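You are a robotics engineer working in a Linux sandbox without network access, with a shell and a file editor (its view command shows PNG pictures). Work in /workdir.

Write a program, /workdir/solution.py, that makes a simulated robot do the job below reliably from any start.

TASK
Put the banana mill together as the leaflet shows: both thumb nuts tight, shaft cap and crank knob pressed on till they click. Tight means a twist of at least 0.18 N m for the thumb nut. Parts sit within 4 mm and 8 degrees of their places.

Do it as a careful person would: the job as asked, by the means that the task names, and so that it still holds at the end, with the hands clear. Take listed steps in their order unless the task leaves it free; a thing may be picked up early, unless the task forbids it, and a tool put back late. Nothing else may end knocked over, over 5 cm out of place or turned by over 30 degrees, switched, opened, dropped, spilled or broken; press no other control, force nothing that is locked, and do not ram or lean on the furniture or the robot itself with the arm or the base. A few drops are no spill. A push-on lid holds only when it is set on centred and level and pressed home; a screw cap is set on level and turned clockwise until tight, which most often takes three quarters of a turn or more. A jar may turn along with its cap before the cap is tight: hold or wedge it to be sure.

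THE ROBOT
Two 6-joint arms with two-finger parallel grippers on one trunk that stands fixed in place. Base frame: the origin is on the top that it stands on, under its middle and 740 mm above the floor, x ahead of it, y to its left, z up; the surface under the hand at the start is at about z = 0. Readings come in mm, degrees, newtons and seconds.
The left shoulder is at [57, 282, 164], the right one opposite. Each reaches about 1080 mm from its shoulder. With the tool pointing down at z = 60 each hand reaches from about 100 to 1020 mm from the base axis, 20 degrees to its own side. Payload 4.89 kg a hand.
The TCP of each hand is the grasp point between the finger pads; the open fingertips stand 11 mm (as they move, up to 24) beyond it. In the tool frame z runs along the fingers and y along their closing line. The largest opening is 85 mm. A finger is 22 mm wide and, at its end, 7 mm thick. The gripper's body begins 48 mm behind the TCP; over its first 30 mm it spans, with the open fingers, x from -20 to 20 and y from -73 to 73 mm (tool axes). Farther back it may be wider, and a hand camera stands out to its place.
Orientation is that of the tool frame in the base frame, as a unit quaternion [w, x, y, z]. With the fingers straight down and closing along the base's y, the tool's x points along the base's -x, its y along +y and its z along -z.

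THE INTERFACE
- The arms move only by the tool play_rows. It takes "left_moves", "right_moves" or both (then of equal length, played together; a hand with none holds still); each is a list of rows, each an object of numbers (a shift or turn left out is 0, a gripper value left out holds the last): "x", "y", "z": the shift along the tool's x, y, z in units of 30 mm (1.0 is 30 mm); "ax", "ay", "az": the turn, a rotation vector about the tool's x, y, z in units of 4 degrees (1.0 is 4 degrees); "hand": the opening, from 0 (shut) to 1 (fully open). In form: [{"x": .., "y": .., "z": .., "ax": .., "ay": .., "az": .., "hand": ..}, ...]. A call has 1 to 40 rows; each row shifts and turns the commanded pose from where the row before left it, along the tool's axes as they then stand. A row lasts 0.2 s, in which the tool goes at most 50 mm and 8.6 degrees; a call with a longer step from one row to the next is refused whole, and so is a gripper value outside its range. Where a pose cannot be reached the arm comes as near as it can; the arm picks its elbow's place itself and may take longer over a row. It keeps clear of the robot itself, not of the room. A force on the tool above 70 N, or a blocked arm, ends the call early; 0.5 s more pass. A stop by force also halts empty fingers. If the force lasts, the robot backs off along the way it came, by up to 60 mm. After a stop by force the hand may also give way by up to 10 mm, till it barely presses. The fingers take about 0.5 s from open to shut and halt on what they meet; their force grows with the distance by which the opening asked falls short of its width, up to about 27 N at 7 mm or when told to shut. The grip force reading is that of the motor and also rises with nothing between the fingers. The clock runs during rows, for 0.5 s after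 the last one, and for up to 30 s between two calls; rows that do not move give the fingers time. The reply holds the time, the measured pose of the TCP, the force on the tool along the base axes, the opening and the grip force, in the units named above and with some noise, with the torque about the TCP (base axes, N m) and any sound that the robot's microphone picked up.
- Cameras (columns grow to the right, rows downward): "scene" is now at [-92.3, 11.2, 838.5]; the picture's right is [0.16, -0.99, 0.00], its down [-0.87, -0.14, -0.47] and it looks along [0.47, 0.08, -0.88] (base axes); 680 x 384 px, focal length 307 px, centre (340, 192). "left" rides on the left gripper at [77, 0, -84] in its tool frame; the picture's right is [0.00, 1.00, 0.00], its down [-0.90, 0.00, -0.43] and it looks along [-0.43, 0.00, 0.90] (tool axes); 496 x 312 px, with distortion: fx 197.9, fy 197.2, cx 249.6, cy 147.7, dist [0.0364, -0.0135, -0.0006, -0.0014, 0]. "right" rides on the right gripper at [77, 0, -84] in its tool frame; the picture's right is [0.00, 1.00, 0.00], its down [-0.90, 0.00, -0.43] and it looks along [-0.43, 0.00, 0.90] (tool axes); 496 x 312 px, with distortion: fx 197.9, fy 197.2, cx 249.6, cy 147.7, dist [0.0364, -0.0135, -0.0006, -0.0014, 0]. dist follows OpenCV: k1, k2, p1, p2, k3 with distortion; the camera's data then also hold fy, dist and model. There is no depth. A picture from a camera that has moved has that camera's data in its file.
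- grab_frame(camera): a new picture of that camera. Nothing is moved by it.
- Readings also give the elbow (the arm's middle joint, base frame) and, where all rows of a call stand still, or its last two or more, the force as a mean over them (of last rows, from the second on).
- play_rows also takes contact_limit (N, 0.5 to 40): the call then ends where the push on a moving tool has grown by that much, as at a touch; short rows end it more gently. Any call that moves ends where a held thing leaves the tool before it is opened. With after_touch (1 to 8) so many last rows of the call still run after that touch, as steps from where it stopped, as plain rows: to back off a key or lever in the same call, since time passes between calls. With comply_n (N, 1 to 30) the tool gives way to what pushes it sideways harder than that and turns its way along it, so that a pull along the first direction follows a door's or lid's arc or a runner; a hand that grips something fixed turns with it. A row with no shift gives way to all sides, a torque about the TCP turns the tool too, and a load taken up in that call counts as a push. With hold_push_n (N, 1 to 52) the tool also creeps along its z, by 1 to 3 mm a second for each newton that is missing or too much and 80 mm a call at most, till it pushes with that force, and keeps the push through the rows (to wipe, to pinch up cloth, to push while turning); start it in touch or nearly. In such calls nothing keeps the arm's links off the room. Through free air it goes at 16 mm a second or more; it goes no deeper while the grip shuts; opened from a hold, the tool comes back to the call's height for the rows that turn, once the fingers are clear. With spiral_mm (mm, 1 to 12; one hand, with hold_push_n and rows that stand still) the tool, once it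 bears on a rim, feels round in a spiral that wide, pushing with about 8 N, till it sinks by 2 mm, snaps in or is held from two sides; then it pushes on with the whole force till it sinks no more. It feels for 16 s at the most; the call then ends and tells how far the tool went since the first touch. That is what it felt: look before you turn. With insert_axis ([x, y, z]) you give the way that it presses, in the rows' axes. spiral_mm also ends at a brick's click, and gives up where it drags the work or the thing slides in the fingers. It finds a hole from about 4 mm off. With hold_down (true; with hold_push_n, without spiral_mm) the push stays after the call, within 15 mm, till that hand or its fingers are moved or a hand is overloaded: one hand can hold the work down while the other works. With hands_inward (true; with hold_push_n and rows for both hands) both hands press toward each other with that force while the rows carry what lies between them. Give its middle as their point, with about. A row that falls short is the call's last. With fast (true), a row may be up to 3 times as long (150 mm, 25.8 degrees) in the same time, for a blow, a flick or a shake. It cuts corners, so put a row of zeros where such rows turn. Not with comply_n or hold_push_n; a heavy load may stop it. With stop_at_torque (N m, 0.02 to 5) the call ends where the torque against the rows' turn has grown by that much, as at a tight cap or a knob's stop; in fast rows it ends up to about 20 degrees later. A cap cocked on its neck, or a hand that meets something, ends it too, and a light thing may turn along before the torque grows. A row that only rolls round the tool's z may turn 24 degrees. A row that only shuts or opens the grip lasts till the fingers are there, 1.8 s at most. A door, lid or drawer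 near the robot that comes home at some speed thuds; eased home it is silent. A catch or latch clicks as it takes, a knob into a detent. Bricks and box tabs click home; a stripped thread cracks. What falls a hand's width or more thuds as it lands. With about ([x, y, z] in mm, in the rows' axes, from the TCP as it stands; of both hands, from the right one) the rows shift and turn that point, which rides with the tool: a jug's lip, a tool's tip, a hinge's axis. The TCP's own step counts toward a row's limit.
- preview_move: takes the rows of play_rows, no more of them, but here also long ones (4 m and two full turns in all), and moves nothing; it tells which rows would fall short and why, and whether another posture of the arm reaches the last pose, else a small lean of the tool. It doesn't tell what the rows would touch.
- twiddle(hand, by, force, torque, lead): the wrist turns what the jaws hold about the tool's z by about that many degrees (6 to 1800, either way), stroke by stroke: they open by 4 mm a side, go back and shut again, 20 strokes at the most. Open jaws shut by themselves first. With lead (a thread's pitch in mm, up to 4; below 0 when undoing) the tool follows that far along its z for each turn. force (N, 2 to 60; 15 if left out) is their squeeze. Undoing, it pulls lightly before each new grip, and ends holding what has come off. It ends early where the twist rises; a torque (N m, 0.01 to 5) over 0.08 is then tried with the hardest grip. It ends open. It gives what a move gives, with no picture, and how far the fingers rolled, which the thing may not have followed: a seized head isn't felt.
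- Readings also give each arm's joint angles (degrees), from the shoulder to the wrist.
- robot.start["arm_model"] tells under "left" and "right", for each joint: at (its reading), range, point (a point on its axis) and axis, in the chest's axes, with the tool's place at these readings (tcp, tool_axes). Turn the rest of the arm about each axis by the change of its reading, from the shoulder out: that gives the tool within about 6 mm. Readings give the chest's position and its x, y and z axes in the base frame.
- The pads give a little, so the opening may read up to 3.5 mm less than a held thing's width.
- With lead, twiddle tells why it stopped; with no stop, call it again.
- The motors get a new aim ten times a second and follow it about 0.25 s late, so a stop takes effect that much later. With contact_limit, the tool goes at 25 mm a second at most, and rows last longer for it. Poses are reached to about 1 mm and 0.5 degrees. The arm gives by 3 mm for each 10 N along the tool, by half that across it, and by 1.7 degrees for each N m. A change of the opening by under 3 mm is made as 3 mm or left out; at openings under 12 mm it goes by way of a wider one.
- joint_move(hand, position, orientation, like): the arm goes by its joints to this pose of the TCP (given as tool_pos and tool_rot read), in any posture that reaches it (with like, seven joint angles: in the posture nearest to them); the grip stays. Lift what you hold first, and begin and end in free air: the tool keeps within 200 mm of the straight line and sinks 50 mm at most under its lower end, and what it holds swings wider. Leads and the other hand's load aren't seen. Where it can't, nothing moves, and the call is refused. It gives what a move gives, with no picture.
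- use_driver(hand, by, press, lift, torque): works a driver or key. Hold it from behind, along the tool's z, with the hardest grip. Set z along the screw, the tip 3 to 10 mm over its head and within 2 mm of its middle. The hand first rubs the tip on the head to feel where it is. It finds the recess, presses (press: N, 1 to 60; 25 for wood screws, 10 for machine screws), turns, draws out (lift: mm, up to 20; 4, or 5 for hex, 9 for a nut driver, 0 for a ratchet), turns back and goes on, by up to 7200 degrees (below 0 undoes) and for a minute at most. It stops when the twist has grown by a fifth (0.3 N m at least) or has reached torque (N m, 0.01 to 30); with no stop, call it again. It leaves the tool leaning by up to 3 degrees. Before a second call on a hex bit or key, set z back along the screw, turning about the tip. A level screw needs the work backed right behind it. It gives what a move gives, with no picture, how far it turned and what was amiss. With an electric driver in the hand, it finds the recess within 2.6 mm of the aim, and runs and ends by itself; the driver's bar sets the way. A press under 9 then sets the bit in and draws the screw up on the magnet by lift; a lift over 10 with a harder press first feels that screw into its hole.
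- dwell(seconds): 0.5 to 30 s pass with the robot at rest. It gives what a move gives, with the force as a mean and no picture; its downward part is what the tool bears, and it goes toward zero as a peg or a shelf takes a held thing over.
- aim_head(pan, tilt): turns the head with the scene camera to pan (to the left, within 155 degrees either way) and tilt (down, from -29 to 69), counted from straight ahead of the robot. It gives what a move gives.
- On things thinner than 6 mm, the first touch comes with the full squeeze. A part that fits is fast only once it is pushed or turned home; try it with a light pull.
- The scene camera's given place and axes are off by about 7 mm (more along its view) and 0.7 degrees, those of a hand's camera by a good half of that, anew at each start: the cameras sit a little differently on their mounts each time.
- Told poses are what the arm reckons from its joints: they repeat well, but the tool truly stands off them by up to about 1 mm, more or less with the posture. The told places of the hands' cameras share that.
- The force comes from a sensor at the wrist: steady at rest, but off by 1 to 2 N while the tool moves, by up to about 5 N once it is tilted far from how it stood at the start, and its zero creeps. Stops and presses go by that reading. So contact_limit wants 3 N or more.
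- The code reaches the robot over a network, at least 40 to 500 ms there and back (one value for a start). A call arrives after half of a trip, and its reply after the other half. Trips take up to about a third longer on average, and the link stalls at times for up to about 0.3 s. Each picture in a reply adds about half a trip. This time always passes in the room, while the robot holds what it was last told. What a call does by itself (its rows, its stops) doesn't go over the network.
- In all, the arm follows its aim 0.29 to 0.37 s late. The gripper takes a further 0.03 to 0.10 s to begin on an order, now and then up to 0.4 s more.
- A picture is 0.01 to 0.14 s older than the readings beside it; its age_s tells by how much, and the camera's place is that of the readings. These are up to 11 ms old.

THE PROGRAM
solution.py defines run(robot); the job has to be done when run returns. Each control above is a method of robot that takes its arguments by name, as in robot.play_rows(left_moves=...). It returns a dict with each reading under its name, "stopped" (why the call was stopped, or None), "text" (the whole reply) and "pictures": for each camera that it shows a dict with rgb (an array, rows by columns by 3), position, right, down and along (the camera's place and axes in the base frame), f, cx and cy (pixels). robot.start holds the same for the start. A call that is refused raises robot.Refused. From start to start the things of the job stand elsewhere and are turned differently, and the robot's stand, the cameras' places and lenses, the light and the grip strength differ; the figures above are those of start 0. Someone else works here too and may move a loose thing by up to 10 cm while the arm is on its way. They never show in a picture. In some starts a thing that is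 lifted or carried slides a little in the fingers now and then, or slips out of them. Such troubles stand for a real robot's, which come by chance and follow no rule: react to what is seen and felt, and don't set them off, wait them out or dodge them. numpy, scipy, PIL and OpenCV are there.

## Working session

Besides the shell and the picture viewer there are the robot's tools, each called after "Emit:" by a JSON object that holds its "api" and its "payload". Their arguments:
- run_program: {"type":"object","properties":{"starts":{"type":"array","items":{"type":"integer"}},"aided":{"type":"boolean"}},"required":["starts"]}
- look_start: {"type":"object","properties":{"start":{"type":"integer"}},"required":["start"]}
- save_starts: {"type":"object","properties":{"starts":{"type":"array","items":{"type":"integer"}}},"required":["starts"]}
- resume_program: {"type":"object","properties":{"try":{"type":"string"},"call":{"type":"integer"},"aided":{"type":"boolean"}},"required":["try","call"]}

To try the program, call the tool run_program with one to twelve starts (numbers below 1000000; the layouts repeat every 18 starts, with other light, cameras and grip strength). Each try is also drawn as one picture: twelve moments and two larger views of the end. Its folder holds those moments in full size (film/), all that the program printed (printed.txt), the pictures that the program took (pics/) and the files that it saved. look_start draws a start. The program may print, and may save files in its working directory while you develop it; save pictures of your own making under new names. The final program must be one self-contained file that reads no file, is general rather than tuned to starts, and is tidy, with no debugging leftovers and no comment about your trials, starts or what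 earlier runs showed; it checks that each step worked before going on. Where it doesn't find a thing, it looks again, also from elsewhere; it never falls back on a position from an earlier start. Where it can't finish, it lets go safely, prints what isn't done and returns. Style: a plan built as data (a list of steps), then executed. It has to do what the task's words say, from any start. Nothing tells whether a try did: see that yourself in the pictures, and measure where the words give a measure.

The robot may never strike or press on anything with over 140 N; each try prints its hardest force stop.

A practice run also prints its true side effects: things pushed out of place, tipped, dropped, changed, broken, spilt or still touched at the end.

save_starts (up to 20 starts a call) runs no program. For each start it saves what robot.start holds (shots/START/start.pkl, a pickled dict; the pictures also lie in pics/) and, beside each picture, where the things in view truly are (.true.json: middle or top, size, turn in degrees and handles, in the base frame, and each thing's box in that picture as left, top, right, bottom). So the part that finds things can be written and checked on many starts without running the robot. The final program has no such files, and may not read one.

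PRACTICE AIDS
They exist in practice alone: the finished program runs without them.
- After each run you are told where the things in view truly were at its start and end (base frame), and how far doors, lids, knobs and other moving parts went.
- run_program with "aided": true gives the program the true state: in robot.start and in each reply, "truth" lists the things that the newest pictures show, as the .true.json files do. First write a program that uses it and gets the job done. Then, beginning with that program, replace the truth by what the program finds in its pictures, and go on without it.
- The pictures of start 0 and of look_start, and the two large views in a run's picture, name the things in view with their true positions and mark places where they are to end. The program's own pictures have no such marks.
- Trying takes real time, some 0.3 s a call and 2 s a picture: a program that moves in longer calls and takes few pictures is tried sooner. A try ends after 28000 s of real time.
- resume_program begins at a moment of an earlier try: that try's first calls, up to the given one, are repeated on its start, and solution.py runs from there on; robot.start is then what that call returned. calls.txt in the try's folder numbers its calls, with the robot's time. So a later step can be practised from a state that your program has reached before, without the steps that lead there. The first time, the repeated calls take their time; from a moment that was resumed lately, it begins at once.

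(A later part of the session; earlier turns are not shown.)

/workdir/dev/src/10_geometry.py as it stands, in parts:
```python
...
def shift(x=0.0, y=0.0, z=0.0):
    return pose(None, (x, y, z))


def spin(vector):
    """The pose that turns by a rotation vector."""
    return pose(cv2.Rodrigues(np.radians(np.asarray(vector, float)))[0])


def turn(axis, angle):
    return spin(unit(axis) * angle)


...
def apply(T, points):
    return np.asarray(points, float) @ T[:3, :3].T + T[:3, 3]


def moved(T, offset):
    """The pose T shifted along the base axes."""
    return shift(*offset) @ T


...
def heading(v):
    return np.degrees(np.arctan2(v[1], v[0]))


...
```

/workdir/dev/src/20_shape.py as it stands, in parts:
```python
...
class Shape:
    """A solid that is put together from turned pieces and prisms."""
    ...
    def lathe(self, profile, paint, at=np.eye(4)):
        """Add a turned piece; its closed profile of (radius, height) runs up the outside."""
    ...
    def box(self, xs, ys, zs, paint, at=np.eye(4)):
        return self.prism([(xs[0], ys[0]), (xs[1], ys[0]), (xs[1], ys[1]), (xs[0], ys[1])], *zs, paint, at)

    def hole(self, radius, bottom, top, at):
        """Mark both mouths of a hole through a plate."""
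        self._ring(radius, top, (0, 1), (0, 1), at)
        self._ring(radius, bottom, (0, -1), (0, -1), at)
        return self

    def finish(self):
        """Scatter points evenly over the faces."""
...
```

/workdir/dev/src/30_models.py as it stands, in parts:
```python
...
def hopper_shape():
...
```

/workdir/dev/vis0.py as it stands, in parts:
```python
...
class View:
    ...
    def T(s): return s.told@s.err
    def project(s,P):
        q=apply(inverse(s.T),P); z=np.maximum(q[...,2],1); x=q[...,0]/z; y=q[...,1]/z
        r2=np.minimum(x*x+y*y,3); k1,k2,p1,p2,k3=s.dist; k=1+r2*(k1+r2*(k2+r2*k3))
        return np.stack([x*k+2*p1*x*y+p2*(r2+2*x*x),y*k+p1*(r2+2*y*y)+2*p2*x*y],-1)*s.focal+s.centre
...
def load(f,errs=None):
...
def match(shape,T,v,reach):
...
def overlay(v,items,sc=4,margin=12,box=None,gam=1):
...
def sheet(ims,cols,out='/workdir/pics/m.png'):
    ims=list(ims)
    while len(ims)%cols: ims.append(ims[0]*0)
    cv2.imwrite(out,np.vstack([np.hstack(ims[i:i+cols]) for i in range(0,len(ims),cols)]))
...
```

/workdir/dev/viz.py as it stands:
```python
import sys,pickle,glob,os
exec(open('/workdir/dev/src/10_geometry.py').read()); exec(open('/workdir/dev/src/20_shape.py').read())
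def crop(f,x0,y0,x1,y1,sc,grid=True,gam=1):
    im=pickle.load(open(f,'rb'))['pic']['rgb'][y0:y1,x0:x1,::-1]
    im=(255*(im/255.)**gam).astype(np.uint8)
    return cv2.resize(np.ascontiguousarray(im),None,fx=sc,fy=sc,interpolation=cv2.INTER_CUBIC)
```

```bash
cd /workdir/dev; cat aided.py vis0.py mont.py calib2.py
```

```text
import pickle
def told_pose(picture):
    u, _, vt = np.linalg.svd(np.column_stack([picture['right'], picture['down'], picture['along']]))
    return pose(u @ vt, picture['position'])
class Lens:
    def __init__(s,m): s.told=m
class View:
    def __init__(s,*a): s.a=a
KIND={'yellow catch cup':'cup','mill hopper':'hopper','sieve plate':'sieve','masher paddle':'paddle','spacer sleeve':'sleeve','bridge bar':'bridge','mill crank':'crank','thumb nut':'nut','shaft cap':'cap','crank knob':'knob','mill base':'base'}
SH={k:globals()[k+'_shape']() for k in KIND.values()}
class World:
    def __init__(s,truth):
        s.things={}
        for t in truth:
            if t['name'] in KIND:
                k=KIND[t['name']]; sh=SH[k]; R=turn(Z,t['yaw'])
                if k=='knob': R=turn(Z,t['yaw']+90)@turn(Y,t['tilt'])
                mid=sh.middle.copy()
                if k=='base': mid[2]=77
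                if k=='paddle': mid=np.array([6.5,0,37])
                T=shift(*t['centre'])@R@shift(*-mid)
                n=k+('2' if k in s.things else ''); s.things[n]=Thing(n,k,sh,T)
            if t['name']=='mill leaflet': s.board=shift(t['centre'][0]-272,t['centre'][1],0)@turn(Z,-90)
        u,v=np.meshgrid(np.arange(-215,216,8.),np.arange(0,1.001,1/40))
        s.fixed=apply(s.board,np.column_stack([u.ravel(),175+193*v.ravel(),265*v.ravel()]))
    def floor(s,p):
        q=apply(inverse(s.board),p); return BOARD_TOP*((abs(q[:,0])<402)&(abs(q[:,1])<167))
    def room(s,*without):
        return Room(np.concatenate([s.fixed]+[apply(t.pose,t.shape.cloud) for t in s.things.values() if t not in without]),s.floor)
class Cell:
    def __init__(s,robot):
        s.robot=robot; s.readings=dict(robot.start); s.world=World(robot.start.get('truth') or pickle.load(open('/workdir/dev/truth0.pkl','rb')))
        s.hands={n:Hand(s,n) for n in ('left','right')}; s.n=0
    def call(s,name,**kw):
        r=getattr(s.robot,name)(**kw); s.readings.update(r); s.n+=1
        if r['stopped']: print('  stopped:',r['stopped'])
        return r
    def snap(s,h,name):
        r=s.robot.grab_frame(camera=h.name); s.readings['truth']=r.get('truth')
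        pickle.dump(dict(pic=r['pictures'][h.name],cam=h.name,state={k:v for k,v in s.readings.items() if k!='pictures'}),open(name+'.pkl','wb'))
CAM=shift(77,0,-84)
def view_pose(tgt,yaw,tilt,dist,row=-12,col=0):
    R=turn(Z,yaw)@turn(Y,-tilt)@DOWN
    a=np.radians(25.5+row); d=R[:3,:3]@unit([-np.sin(a),np.tan(np.radians(col)),np.cos(a)])
    return shift(*(np.array(tgt,float)-d*dist))@R@inverse(CAM)
def try_view(c,h,name,*a,**k):
    T=view_pose(*a,**k); room=c.world.room(h.load)
    if room.box_gap(T,h.boxes())<8 or not h.arm_is_clear(h.arm.solve(T),room,h.obstacles()) or h.route(T,room) is None:
        print('skip',name); return False
    h.travel(T); c.snap(h,name); return True
def park(h):
    h.travel(shift(400,h.arm.side*470,380)@DOWN)
exec(open('/workdir/dev/viz.py').read())
np.set_printoptions(precision=2,suppress=True,linewidth=160)
class View:
    def __init__(s,pic,err=None):
        s.rgb=pic['rgb']; s.image=s.rgb.astype(np.float32)
        u,_,vt=np.linalg.svd(np.column_stack([pic['right'],pic['down'],pic['along']]))
        s.told=pose(u@vt,pic['position']); s.err=np.eye(4) if err is None else err
        s.focal=np.array([pic['f'],pic.get('fy',pic['f'])]); s.centre=np.array([pic['cx'],pic['cy']])-0.5
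        s.dist=np.array(pic.get('dist',np.zeros(5)),float)
    @property
    def T(s): return s.told@s.err
    def project(s,P):
        q=apply(inverse(s.T),P); z=np.maximum(q[...,2],1); x=q[...,0]/z; y=q[...,1]/z
        r2=np.minimum(x*x+y*y,3); k1,k2,p1,p2,k3=s.dist; k=1+r2*(k1+r2*(k2+r2*k3))
        return np.stack([x*k+2*p1*x*y+p2*(r2+2*x*x),y*k+p1*(r2+2*y*y)+2*p2*x*y],-1)*s.focal+s.centre
    def ray(s,uv):
        p=cv2.undistortPoints(((np.asarray(uv,float).reshape(-1,1,2)-s.centre)/s.focal),np.eye(3),s.dist)[:,0]
        return unit(np.column_stack([p,np.ones(len(p))])@s.T[:3,:3].T)
def load(f,errs=None):
    d=pickle.load(open(f,'rb')); v=View(d['pic']); st=d['state']
    if 'cam' in d: v.cam=d['cam']
    else:
        import json
        for j in glob.glob(os.path.dirname(f)+'/pics/*.json'):
            if np.allclose(json.load(open(j)).get('position',0),d['pic']['position']): v.cam=j.split('_')[-1][:-5]
    if errs: v.err=errs[v.cam]
    v.state=st; v.name=os.path.basename(f)[:-4]
    if 'left_tool_pos' in st: v.tools={h:pose(Rotation.from_quat(np.roll(st[h+'_tool_rot'],-1)).as_matrix(),st[h+'_tool_pos']) for h in ('left','right')}
    return v
def visible(shape,T,v):
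    eye=apply(inverse(T),v.T[:3,3]); e=shape.edges; d=eye-e[:,0]
    a=np.einsum('ij,ij->i',d,e[:,2])>0; b=np.einsum('ij,ij->i',d,e[:,3])>0
    idx=np.flatnonzero((a!=b)|(shape.sharp&a&b))
    p=e[idx,0]+0.5*unit(e[idx,2]+e[idx,3])+0.5*unit(d[idx])
    idx=idx[~hidden(eye,p,shape.triangles)]
    return idx,(a!=b)[idx]
def match(shape,T,v,reach):
    idx,out=visible(shape,T,v); P=apply(T,shape.edges[idx,0]); uv=v.project(P)
    t=v.project(P+unit(shape.edges[idx,1])@T[:3,:3].T*0.1)-uv; n=unit(t[:,::-1]*(1,-1))
    ok=(uv>3).all(1)&(uv<np.array(v.rgb.shape[1::-1])-4).all(1)
    idx,P,uv,n=idx[ok],P[ok],uv[ok],n[ok]
    st=np.arange(-reach-1.5,reach+1.51,0.5); g=(uv[:,None]+st[None,:,None]*n[:,None]).astype(np.float32)
    pr=cv2.remap(v.image,g[...,0],g[...,1],cv2.INTER_CUBIC,borderMode=cv2.BORDER_REPLICATE)
    gr=np.linalg.norm(pr[:,2:]-pr[:,:-2],axis=2); m=gr[:,1:-1]; s=st[2:-2]
    pk=(m>=gr[:,:-2])&(m>gr[:,2:])&(m>8)
    sc=np.where(pk,np.sqrt(m)*np.exp(-0.5*(s/reach)**2*2),0); k=sc.argmax(1); i=np.arange(len(k))
    l,c,r=gr[i,k],gr[i,k+1],gr[i,k+2]; off=s[k]+0.5*0.5*(l-r)/np.minimum(l-2*c+r,-1e-6)
    good=sc[i,k]>0
    return idx[good],P[good],uv[good],n[good],off[good],c[good]
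def overlay(v,items,sc=4,margin=12,box=None,gam=1):
    pts=[]
    for shape,T in items:
        idx,_=visible(shape,T,v); pts.append(v.project(apply(T,shape.edges[idx,0])))
    pts=np.concatenate(pts)
    if box is None:
        c=(pts.min(0)+pts.max(0))/2; h=(pts.max(0)-pts.min(0)).max()/2+margin
    else: c,h=np.array(box[:2]),box[2]
    size=sc if sc>50 else int(2*h*sc); k=size/(2*h)
    M=np.array([[k,0,size/2-k*c[0]],[0,k,size/2-k*c[1]]])
    im=cv2.warpAffine((255*(v.rgb[:,:,::-1]/255.)**gam).astype(np.uint8),M,(size,size),flags=cv2.INTER_CUBIC)
    for p in pts@M[:,:2].T+M[:,2]:
        if np.abs(p).max()<5000: cv2.circle(im,(int(p[0]*16),int(p[1]*16)),16,(255,0,255),-1,cv2.LINE_AA,4)
    cv2.putText(im,getattr(v,'name',''),(4,14),0,0.5,(0,255,255),1)
    return im
def sheet(ims,cols,out='/workdir/pics/m.png'):
    ims=list(ims)
    while len(ims)%cols: ims.append(ims[0]*0)
    cv2.imwrite(out,np.vstack([np.hstack(ims[i:i+cols]) for i in range(0,len(ims),cols)]))
def step6(d): return shift(*d[:3])@spin(d[3:])
import sys,pickle,numpy as np,cv2,glob,os
# usage: mont.py out cols scale files...
out,cols,sc=sys.argv[1],int(sys.argv[2]),float(sys.argv[3]); ims=[]
for f in sys.argv[4:]:
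    if f.endswith('.pkl'): im=pickle.load(open(f,'rb'))['pic']['rgb'][:,:,::-1]
    else: im=cv2.imread(f)
    im=np.ascontiguousarray(im)
    im=cv2.resize(im,(int(496*sc),int(312*sc)),interpolation=cv2.INTER_CUBIC if sc>=1 else cv2.INTER_AREA)
    cv2.putText(im,os.path.basename(f)[:-4],(4,14),0,0.5,(0,255,255),1); ims.append(im)
while len(ims)%cols: ims.append(ims[0]*0)
cv2.imwrite(out,np.vstack([np.hstack(ims[i:i+cols]) for i in range(0,len(ims),cols)]))
exec(open('/workdir/dev/vis0.py').read()); exec(open('/workdir/dev/src/30_models.py').read())
from scipy.optimize import least_squares
V=[load(f) for f in sorted(glob.glob('/workdir/runs/006_start0/cal*.pkl'))]
for v in V:
    M=inverse(v.tools[v.cam])@v.told; print(v.name,M[:3,3],spin_of(M),v.state[v.cam+'_width'])
s=Shape(2.5).box((-90,90),(-50,50),(3,15),'cream').finish(); T0=shift(375,120,16)@turn(Z,-90)
x=np.zeros(12+8+2); E=pickle.load(open('err1.pkl','rb'))
for i,h in enumerate(('left','right')): x[6*i:6*i+3]=E[h][:3,3]; x[6*i+3:6*i+6]=spin_of(E[h])
F0=V[0].focal.copy()
def setp(x):
    for v in V:
        i=0 if v.cam=='left' else 1; v.err=step6(x[6*i:6*i+6])
def TT(x,v):
    i=0 if v.cam=='left' else 1; return moved(T0,x[12+4*i:15+4*i])@turn(Z,x[15+4*i])
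def pts(x,i): return s.edges[i,0]*[1+x[20]/90,1+x[20]/50,1]
for reach in (4,3,2,2,1.5):
    setp(x); Ms=[]
    for v in V:
        idx,P,uv,n,off,c=match(s,TT(x,v),v,reach); vi,vo=visible(s,TT(x,v),v); o=np.isin(idx,vi[vo])&(s.edges[idx,0,2]>14)
        o&=~hidden(v.T[:3,3],P,apply(v.tools[v.cam],boxes_shape(hand_boxes(v.state[v.cam+'_width'])[:9]).triangles))
        Ms.append((idx[o],(uv+n*off[:,None])[o],n[o]))
    def res(x):
        setp(x); return np.concatenate([np.einsum('ij,ij->i',v.project(apply(TT(x,v),pts(x,i)))-t,n) for v,(i,t,n) in zip(V,Ms)])
    r=least_squares(res,x,loss='cauchy',f_scale=0.4); x=r.x
    print(reach,x[:6],x[6:12],x[12:],np.median(abs(r.fun)))
setp(x)
for v,(i,t,n) in zip(V,Ms):
    r=np.einsum('ij,ij->i',v.project(apply(TT(x,v),pts(x,i)))-t,n); w=abs(r)<1
    print(v.name,len(r),np.median(abs(r)).round(2),np.linalg.lstsq(n[w],r[w],rcond=None)[0])
pickle.dump({'left':step6(x[:6]),'right':step6(x[6:12])},open('err2.pkl','wb'))
ims=[]
for n in ('cal_l00','cal_l08','cal_l10','cal_r00','cal_r08','cal_r10'):
    v=[u for u in V if u.name==n][0]; w=v.state[v.cam+'_width']; T=v.tools[v.cam]
    c=v.project(apply(T,[0,-(w/2+3)*(w>30),0]))
    ims.append(overlay(v,[(pads_shape(w),T)],560,box=(*c,56),gam=0.6))
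sheet(ims,3)
```

```bash
cd /workdir; cat dev/viz.py dev/e4.py; ls runs/006_start0 runs/005_start0 runs/004_start0; grep -A22 -m1 -n "" all_truth.txt | head -40; python3 dev/mont.py pics/m.png 4 0.8 runs/006_start0/{hopper,sieve,bridge}_*.pkl
```

```text
import sys,pickle,glob,os
exec(open('/workdir/dev/src/10_geometry.py').read()); exec(open('/workdir/dev/src/20_shape.py').read())
def crop(f,x0,y0,x1,y1,sc,grid=True,gam=1):
    im=pickle.load(open(f,'rb'))['pic']['rgb'][y0:y1,x0:x1,::-1]
    im=(255*(im/255.)**gam).astype(np.uint8)
    return cv2.resize(np.ascontiguousarray(im),None,fx=sc,fy=sc,interpolation=cv2.INTER_CUBIC)
def run(robot):
    c=Cell(robot); L,R=c.hands['left'],c.hands['right']; th=c.world.things
    park(R); b=th['base'].pose[:3,3]+[0,0,15]
    for h in (L,R):
        k=0
        for yaw,tilt,dist,row,col in ((0,0,300,-12,0),(0,0,400,-10,25),(0,0,400,-10,-25),(0,35,260,-15,0),(0,-25,300,0,0),(40,10,170,-10,0),(80,0,290,-20,0),(80,30,250,-10,10),(110,0,400,0,-20),(-40,10,170,-10,0),(-80,0,290,-20,0),(-80,30,250,-10,-10),(-110,0,400,10,0),(0,15,150,-12,0)):
            if k==6: h.set_width(45)
            if k==10: h.set_width(20)
            try_view(c,h,'cal_%s%02d'%(h.name[0],k),b,yaw,tilt,dist,row,col); k+=1
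        h.set_width(85)
        for n in (('hopper','sieve','bridge') if h is L else ('nut','sleeve2','paddle','cap','knob','crank')):
            k=0
            for yaw,tilt,dist in ((0,0,0),(0,45,0),(70,20,0),(-70,20,0),(70,50,0),(-70,50,0),(120,40,0)):
                if k<4:
                    for d in (120,140,165):
                        if try_view(c,h,'%s_%d'%(n,k),th[n].middle,yaw,tilt,d+(30 if n in('hopper','bridge') else 0),-14): k+=1; break
        park(h)
runs/004_start0:
base0.pkl
base1.pkl
base2.pkl
bridge0.pkl
calls.txt
crank0.pkl
crank1.pkl
cup0.pkl
cup1.pkl
film
film.png
hop0.pkl
hop1.pkl
hop2.pkl
knob0.pkl
knob1.pkl
nut0.pkl
nut1.pkl
pad0.pkl
pad1.pkl
pics
printed.txt
sieve0.pkl
solution.py
surv_l0.pkl
surv_l1.pkl
surv_l2.pkl
surv_r0.pkl
surv_r1.pkl
surv_r2.pkl

runs/005_start0:
cal_l0.pkl
cal_l1.pkl
cal_l2.pkl
cal_l3.pkl
cal_l4.pkl
cal_l5.pkl
cal_l6.pkl
cal_r10.pkl
cal_r11.pkl
cal_r12.pkl
cal_r13.pkl
cal_r7.pkl
cal_r8.pkl
cal_r9.pkl
calls.txt
film
film.png
fing0.pkl
fing1.pkl
fing2.pkl
fing3.pkl
fing4.pkl
fing5.pkl
fing6.pkl
hand0.pkl
hand1.pkl
hand2.pkl
hand3.pkl
hand4.pkl
hand5.pkl
hand6.pkl
pics
printed.txt
scene.pkl
solution.py

runs/006_start0:
bridge_0.pkl
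bridge_1.pkl
bridge_2.pkl
bridge_3.pkl
cal_l00.pkl
cal_l01.pkl
cal_l02.pkl
cal_l03.pkl
cal_l04.pkl
cal_l05.pkl
cal_l06.pkl
cal_l08.pkl
cal_l09.pkl
cal_l10.pkl
cal_l12.pkl
cal_r00.pkl
cal_r01.pkl
cal_r04.pkl
cal_r05.pkl
cal_r06.pkl
cal_r08.pkl
cal_r09.pkl
cal_r10.pkl
cal_r12.pkl
calls.txt
cap_0.pkl
cap_1.pkl
cap_2.pkl
cap_3.pkl
crank_0.pkl
crank_1.pkl
crank_2.pkl
crank_3.pkl
film
film.png
hopper_0.pkl
hopper_1.pkl
hopper_2.pkl
hopper_3.pkl
knob_0.pkl
knob_1.pkl
knob_2.pkl
knob_3.pkl
nut_0.pkl
nut_1.pkl
nut_2.pkl
nut_3.pkl
paddle_0.pkl
paddle_1.pkl
paddle_2.pkl
paddle_3.pkl
pics
printed.txt
sieve_0.pkl
sieve_1.pkl
sieve_2.pkl
sleeve2_0.pkl
sleeve2_1.pkl
sleeve2_2.pkl
sleeve2_3.pkl
solution.py
1:--- 0 [487.3, 277.9, 304.6] [551.8, -103.2, 272.3] [9.4, 61.7] [-0.1, -0.2, 164.1] [-92.3  11.2 838.5] 306.7
2-   yellow catch cup   [175.0, 304.0, 20.0] [56.0, 56.0, 40.0] 131.0 0 [0.0, 40.0] 
3-   mill hopper        [443.0, 382.0, 48.0] [162.0, 91.0, 64.0] -109.0 0 [16.0, 80.0] 
4-   sieve plate        [292.0, 480.0, 28.0] [83.0, 83.0, 24.0] 73.0 0 [16.0, 40.0] 
5-   masher paddle      [492.0, 14.0, 53.0] [65.0, 75.0, 74.0] -93.0 0 [16.0, 90.0] 
6-   spacer sleeve      [522.0, -147.0, 38.0] [18.0, 18.0, 43.0] 131.0 0 [16.0, 59.0] 
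7-   spacer sleeve      [410.0, -200.0, 38.0] [18.0, 18.0, 43.0] -175.0 0 [16.0, 59.0] 
8-   bridge bar         [260.0, 120.0, 30.0] [164.0, 26.0, 8.0] -90.0 0 [26.0, 34.0] 
9-   mill crank         [195.0, 77.0, 12.0] [58.0, 25.0, 24.0] -84.0 0 [0.0, 24.0] 
10-   thumb nut          [386.0, -259.0, 24.0] [27.0, 27.0, 15.0] -164.0 0 [16.0, 31.0] 
11-   thumb nut          [363.0, -212.0, 24.0] [27.0, 27.0, 15.0] -112.0 0 [16.0, 31.0] 
12-   shaft cap          [497.0, 80.0, 24.0] [19.0, 19.0, 16.0] -16.0 0 [16.0, 32.0] 
13-   crank knob         [315.0, -10.0, 27.0] [23.0, 23.0, 32.0] 113.0 87 [15.0, 39.0] 
14-   mill leaflet       [647.0, 120.0, 133.0] [420.0, 193.0, 265.0] -90.0 0 [0.0, 265.0] 
15-   mill base          [375.0, 120.0, 93.0] [180.0, 100.0, 154.0] -90.0 0 [16.0, 170.0] 
16-   green prep board   [375.0, 120.0, 15.0] [800.0, 330.0, 30.0] -90.0 0 [0.0, 30.0] 
17---- 1 [616.8, 89.4, 286.3] [613.0, -468.3, 305.5] [-12.4, 56.0] [0.2, 0.0, 164.2] [-86.2 -16.3 845.7] 260.1
18-   yellow catch cup   [161.0, 90.0, 20.0] [56.0, 56.0, 40.0] 167.0 0 [0.0, 40.0] 
19-   mill hopper        [417.0, 340.0, 48.0] [162.0, 91.0, 64.0] 68.0 0 [16.0, 80.0] 
20-   sieve plate        [250.0, 279.0, 28.0] [83.0, 83.0, 24.0] 21.0 0 [16.0, 40.0] 
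21-   masher paddle      [418.0, -132.0, 53.0] [65.0, 75.0, 74.0] -33.0 0 [16.0, 90.0] 
22-   spacer sleeve      [415.0, -217.0, 38.0] [18.0, 18.0, 43.0] -122.0 0 [16.0, 59.0] 
23-   spacer sleeve      [527.0, -339.0, 38.0] [18.0, 18.0, 43.0] 172.0 0 [16.0, 59.0] 
```

View /workdir/pics/m.png

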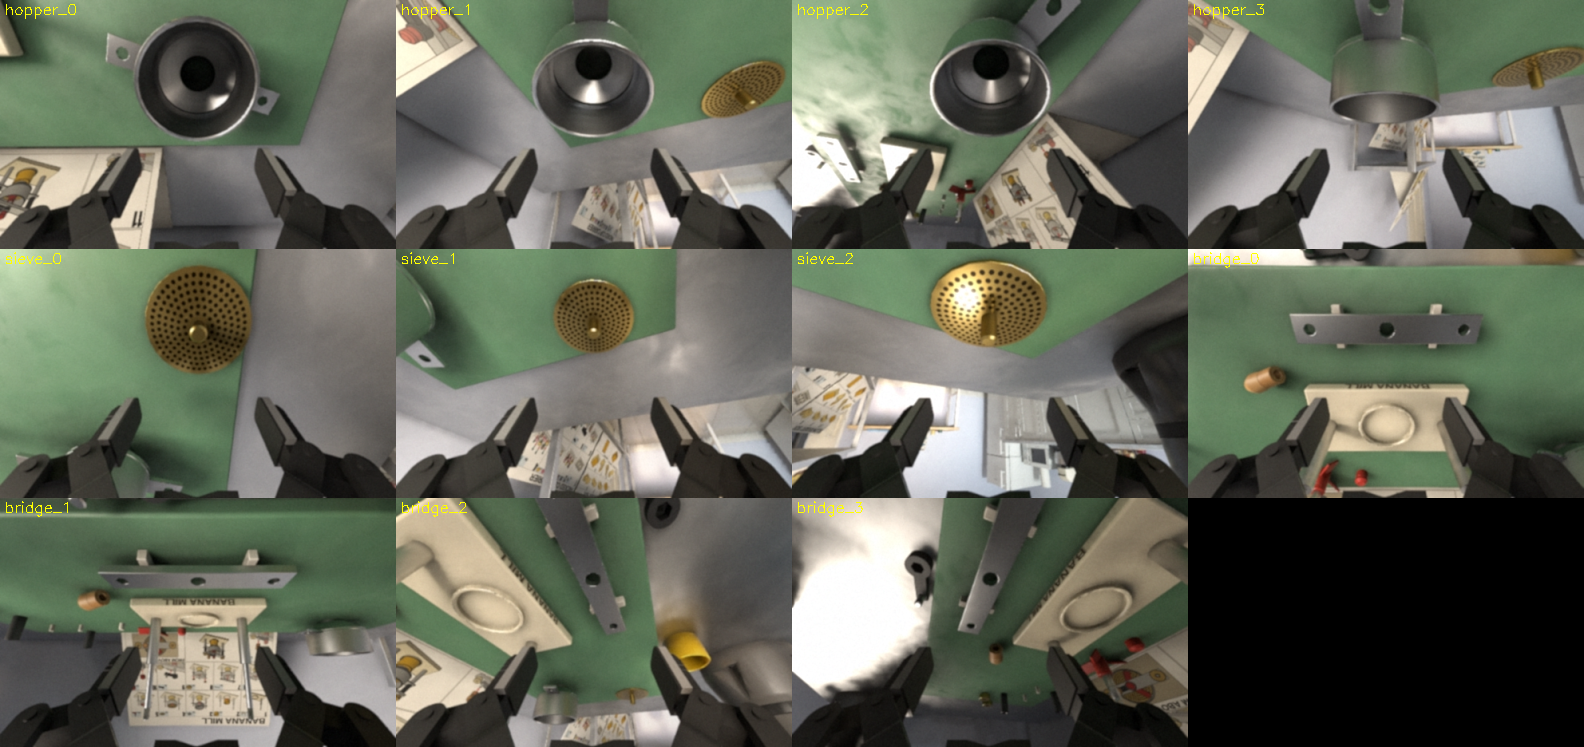

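```bash
cd /workdir/dev; cat > meas.py <<'EOF'
exec(open('/workdir/dev/vis0.py').read()); exec(open('/workdir/dev/src/30_models.py').read())
from scipy.optimize import least_squares
E=pickle.load(open('/workdir/dev/err2.pkl','rb'))
def views(pat,run='006_start0'): return [load(f,E) for f in sorted(glob.glob(f'/workdir/runs/{run}/{pat}*.pkl'))]
def fitpose(shape,T,V,reaches=(6,4,3,2,2),dof=(0,1,5)):
    for reach in reaches:
        Ms=[match(shape,T,v,reach) for v in V]
        def TT(x):
            d=np.zeros(6); d[list(dof)]=x; return moved(T@spin(d[3:]),d[:3])
        def res(x):
            return np.concatenate([np.einsum('ij,ij->i',v.project(apply(TT(x),shape.edges[m[0],0]))-m[2],m[3])-m[4] for v,m in zip(V,Ms)])
        r=least_squares(res,np.zeros(len(dof)),loss='cauchy',f_scale=0.7); T=TT(r.x)
    return T
def raw(v,c,h,size=520,gam=0.8):
    return overlay(v,[(Shape().box((0,.01),(0,.01),(0,.01),'x').finish(),shift(9999,0,0))],size,box=(*v.project(np.array(c,float)),h),gam=gam)
EOF
cat > t1.py <<'EOF'
exec(open('meas.py').read())
V=views('hopper')+views('hop','004_start0')
s=hopper_shape(); T=shift(443,382,16)@turn(Z,-109)
sheet([overlay(v,[(s,T)],520,gam=0.8) for v in V[:6]],3)
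EOF
python3 t1.py
```

```text
(no output)
```

View /workdir/pics/m.png

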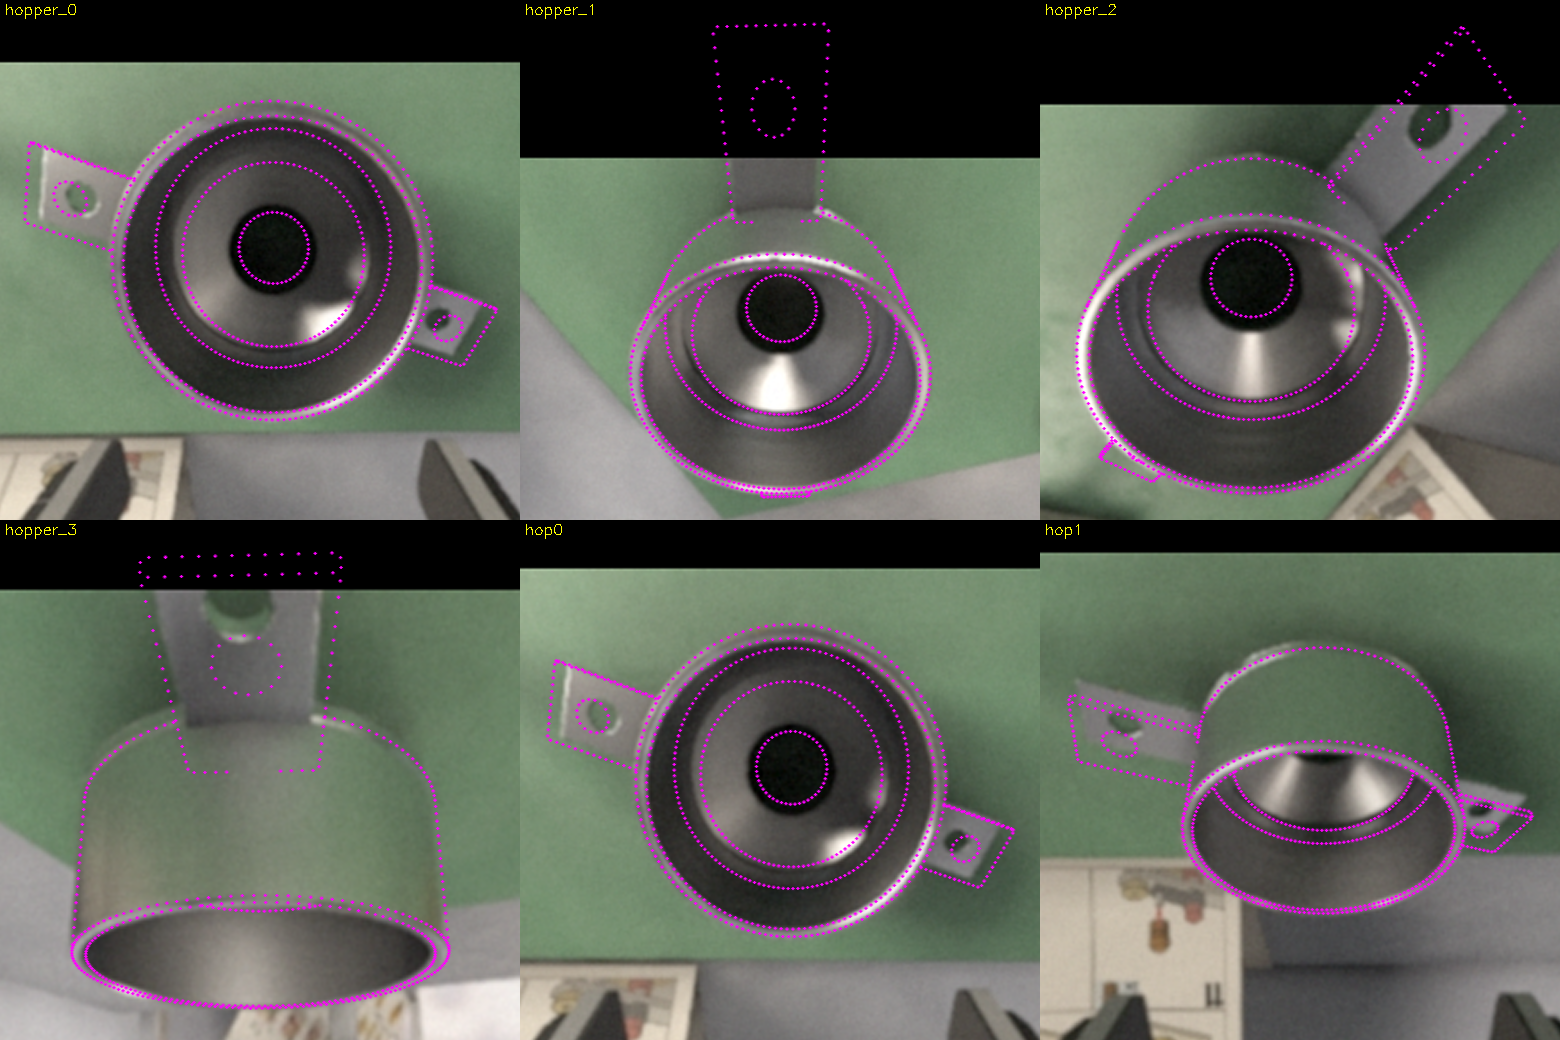

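```bash
cd /workdir/dev; cat >> meas.py <<'EOF'
import builtins
_rec=[None,0]
def round(x):
    if _rec[0] is None: return builtins.round(x)
    L=_rec[0]
    if _rec[1]>=len(L): L.append(builtins.round(x))
    _rec[1]+=1; return L[_rec[1]-1]
def fitshape(make,P,free,T,V,reaches=(4,3,2,2,1.5),dof=(0,1,5),sd=3):
    P=dict(P); P0=dict(P); _rec[0]=[]
    def mk(P): _rec[1]=0; return make(**P)
    for reach in reaches:
        s=mk(P); Ms=[match(s,T,v,reach) for v in V]
        D=[]
        for k in free:
            Q=dict(P); Q[k]+=0.1; D.append((mk(Q).edges[:,0]-s.edges[:,0])/0.1)
        D=np.array(D); n=len(free)
        def TT(x):
            d=np.zeros(6); d[list(dof)]=x[n:]; return moved(T@spin(d[3:]),d[:3])
        def res(x):
            e=s.edges[:,0]+np.tensordot(x[:n],D,1)
            return np.concatenate([np.einsum('ij,ij->i',v.project(apply(TT(x),e[m[0]]))-m[2],m[3])-m[4] for v,m in zip(V,Ms)]+[(x[:n]+[P[k]-P0[k] for k in free])/sd])
        r=least_squares(res,np.zeros(n+len(dof)),loss='cauchy',f_scale=0.6); T=TT(r.x)
        for k,d in zip(free,r.x): P[k]+=d
    s=mk(P); _rec[0]=None
    print({k:builtins.round(float(v),2) for k,v in P.items()},T[:3,3],heading(T[:3,0]).round(1),np.median(abs(r.fun)).round(2))
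    return s,T
EOF
cat > t1.py <<'EOF'
exec(open('meas.py').read())
V=views('hopper')+views('hop','004_start0')
def make(R,r,H,zb,zs,rs,ri,zi,e0,e1,ew,el,hr,hx):
    s = Shape(2).lathe([(ri, 0), (20, 0),(20,zi), (36, zb), (R, zb), (R, H), (r, H), (r, zs), (rs, zs),(ri,zi)], 'steel')
    for side in (0, 180):
        s.box((45, el), (-ew, ew), (e0, e1), 'steel', turn(Z, side))
        s.hole(hr, e0, e1, turn(Z, side) @ shift(hx))
    return s
P=dict(R=45.5,r=42.5,H=64,zb=25,zs=29,rs=35,ri=17,zi=8,e0=25,e1=29,ew=11,el=81,hr=5.2,hx=68)
s,T=fitshape(make,P,list(P),shift(443,382,16)@turn(Z,-109),V)
sheet([overlay(v,[(s,T)],520,gam=0.8) for v in V[:6]],3)
EOF
python3 t1.py
```

```text
{'R': 45.6, 'r': 42.16, 'H': 64.19, 'zb': 22.51, 'zs': 27.3, 'rs': 36.45, 'ri': 18.69, 'zi': 5.12, 'e0': 28.45, 'e1': 28.74, 'ew': 11.98, 'el': 81.37, 'hr': 4.86, 'hx': 68.34} [443.19 381.65  16.  ] -108.6 0.42
```

View /workdir/pics/m.png

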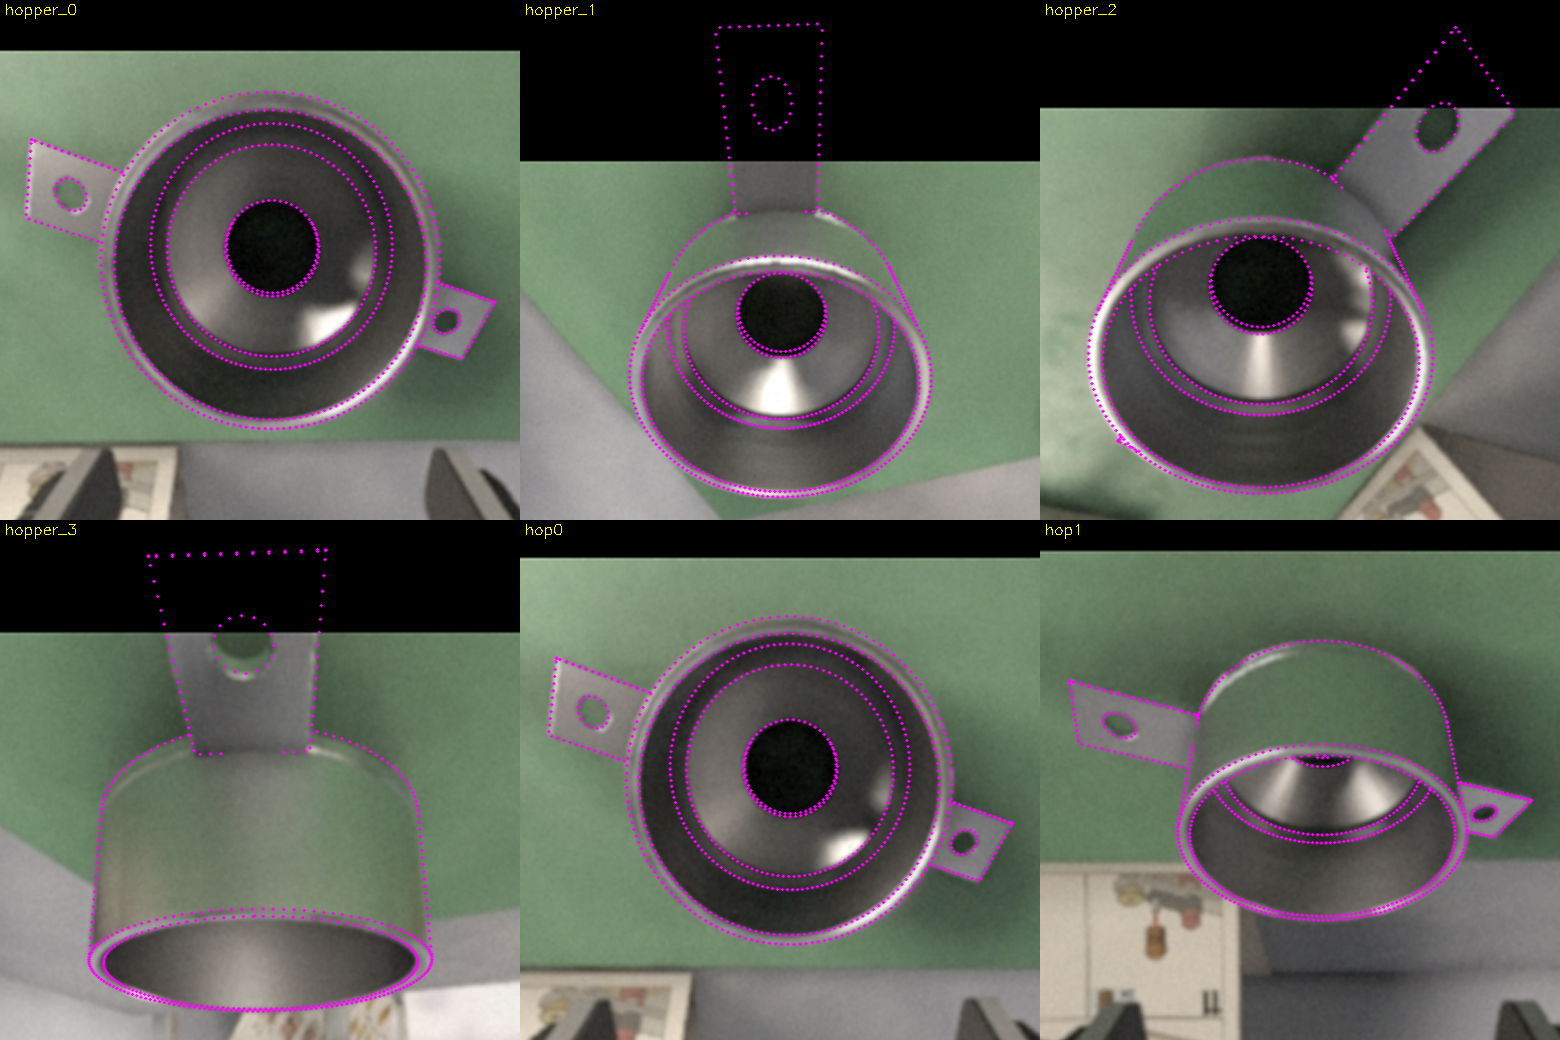

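```bash
cd /workdir/dev; cat > t1.py <<'EOF'
exec(open('meas.py').read())
ims=[]
for n,c,h in (('paddle',(492,14,53),62),('crank',(195,77,12),55),('nut',(386,-259,24),30)):
    ims+=[raw(v,c,h,400,0.7) for v in views(n+'_')]
sheet(ims,4)
ims=[]
for n,c,h in (('cap',(497,80,24),22),('knob',(315,-10,27),32),('sleeve2',(410,-200,38),40)):
    ims+=[raw(v,c,h,400,0.7) for v in views(n+'_')]
sheet(ims,4,'/workdir/pics/m2.png')
EOF
python3 t1.py
```

```text
(no output)
```

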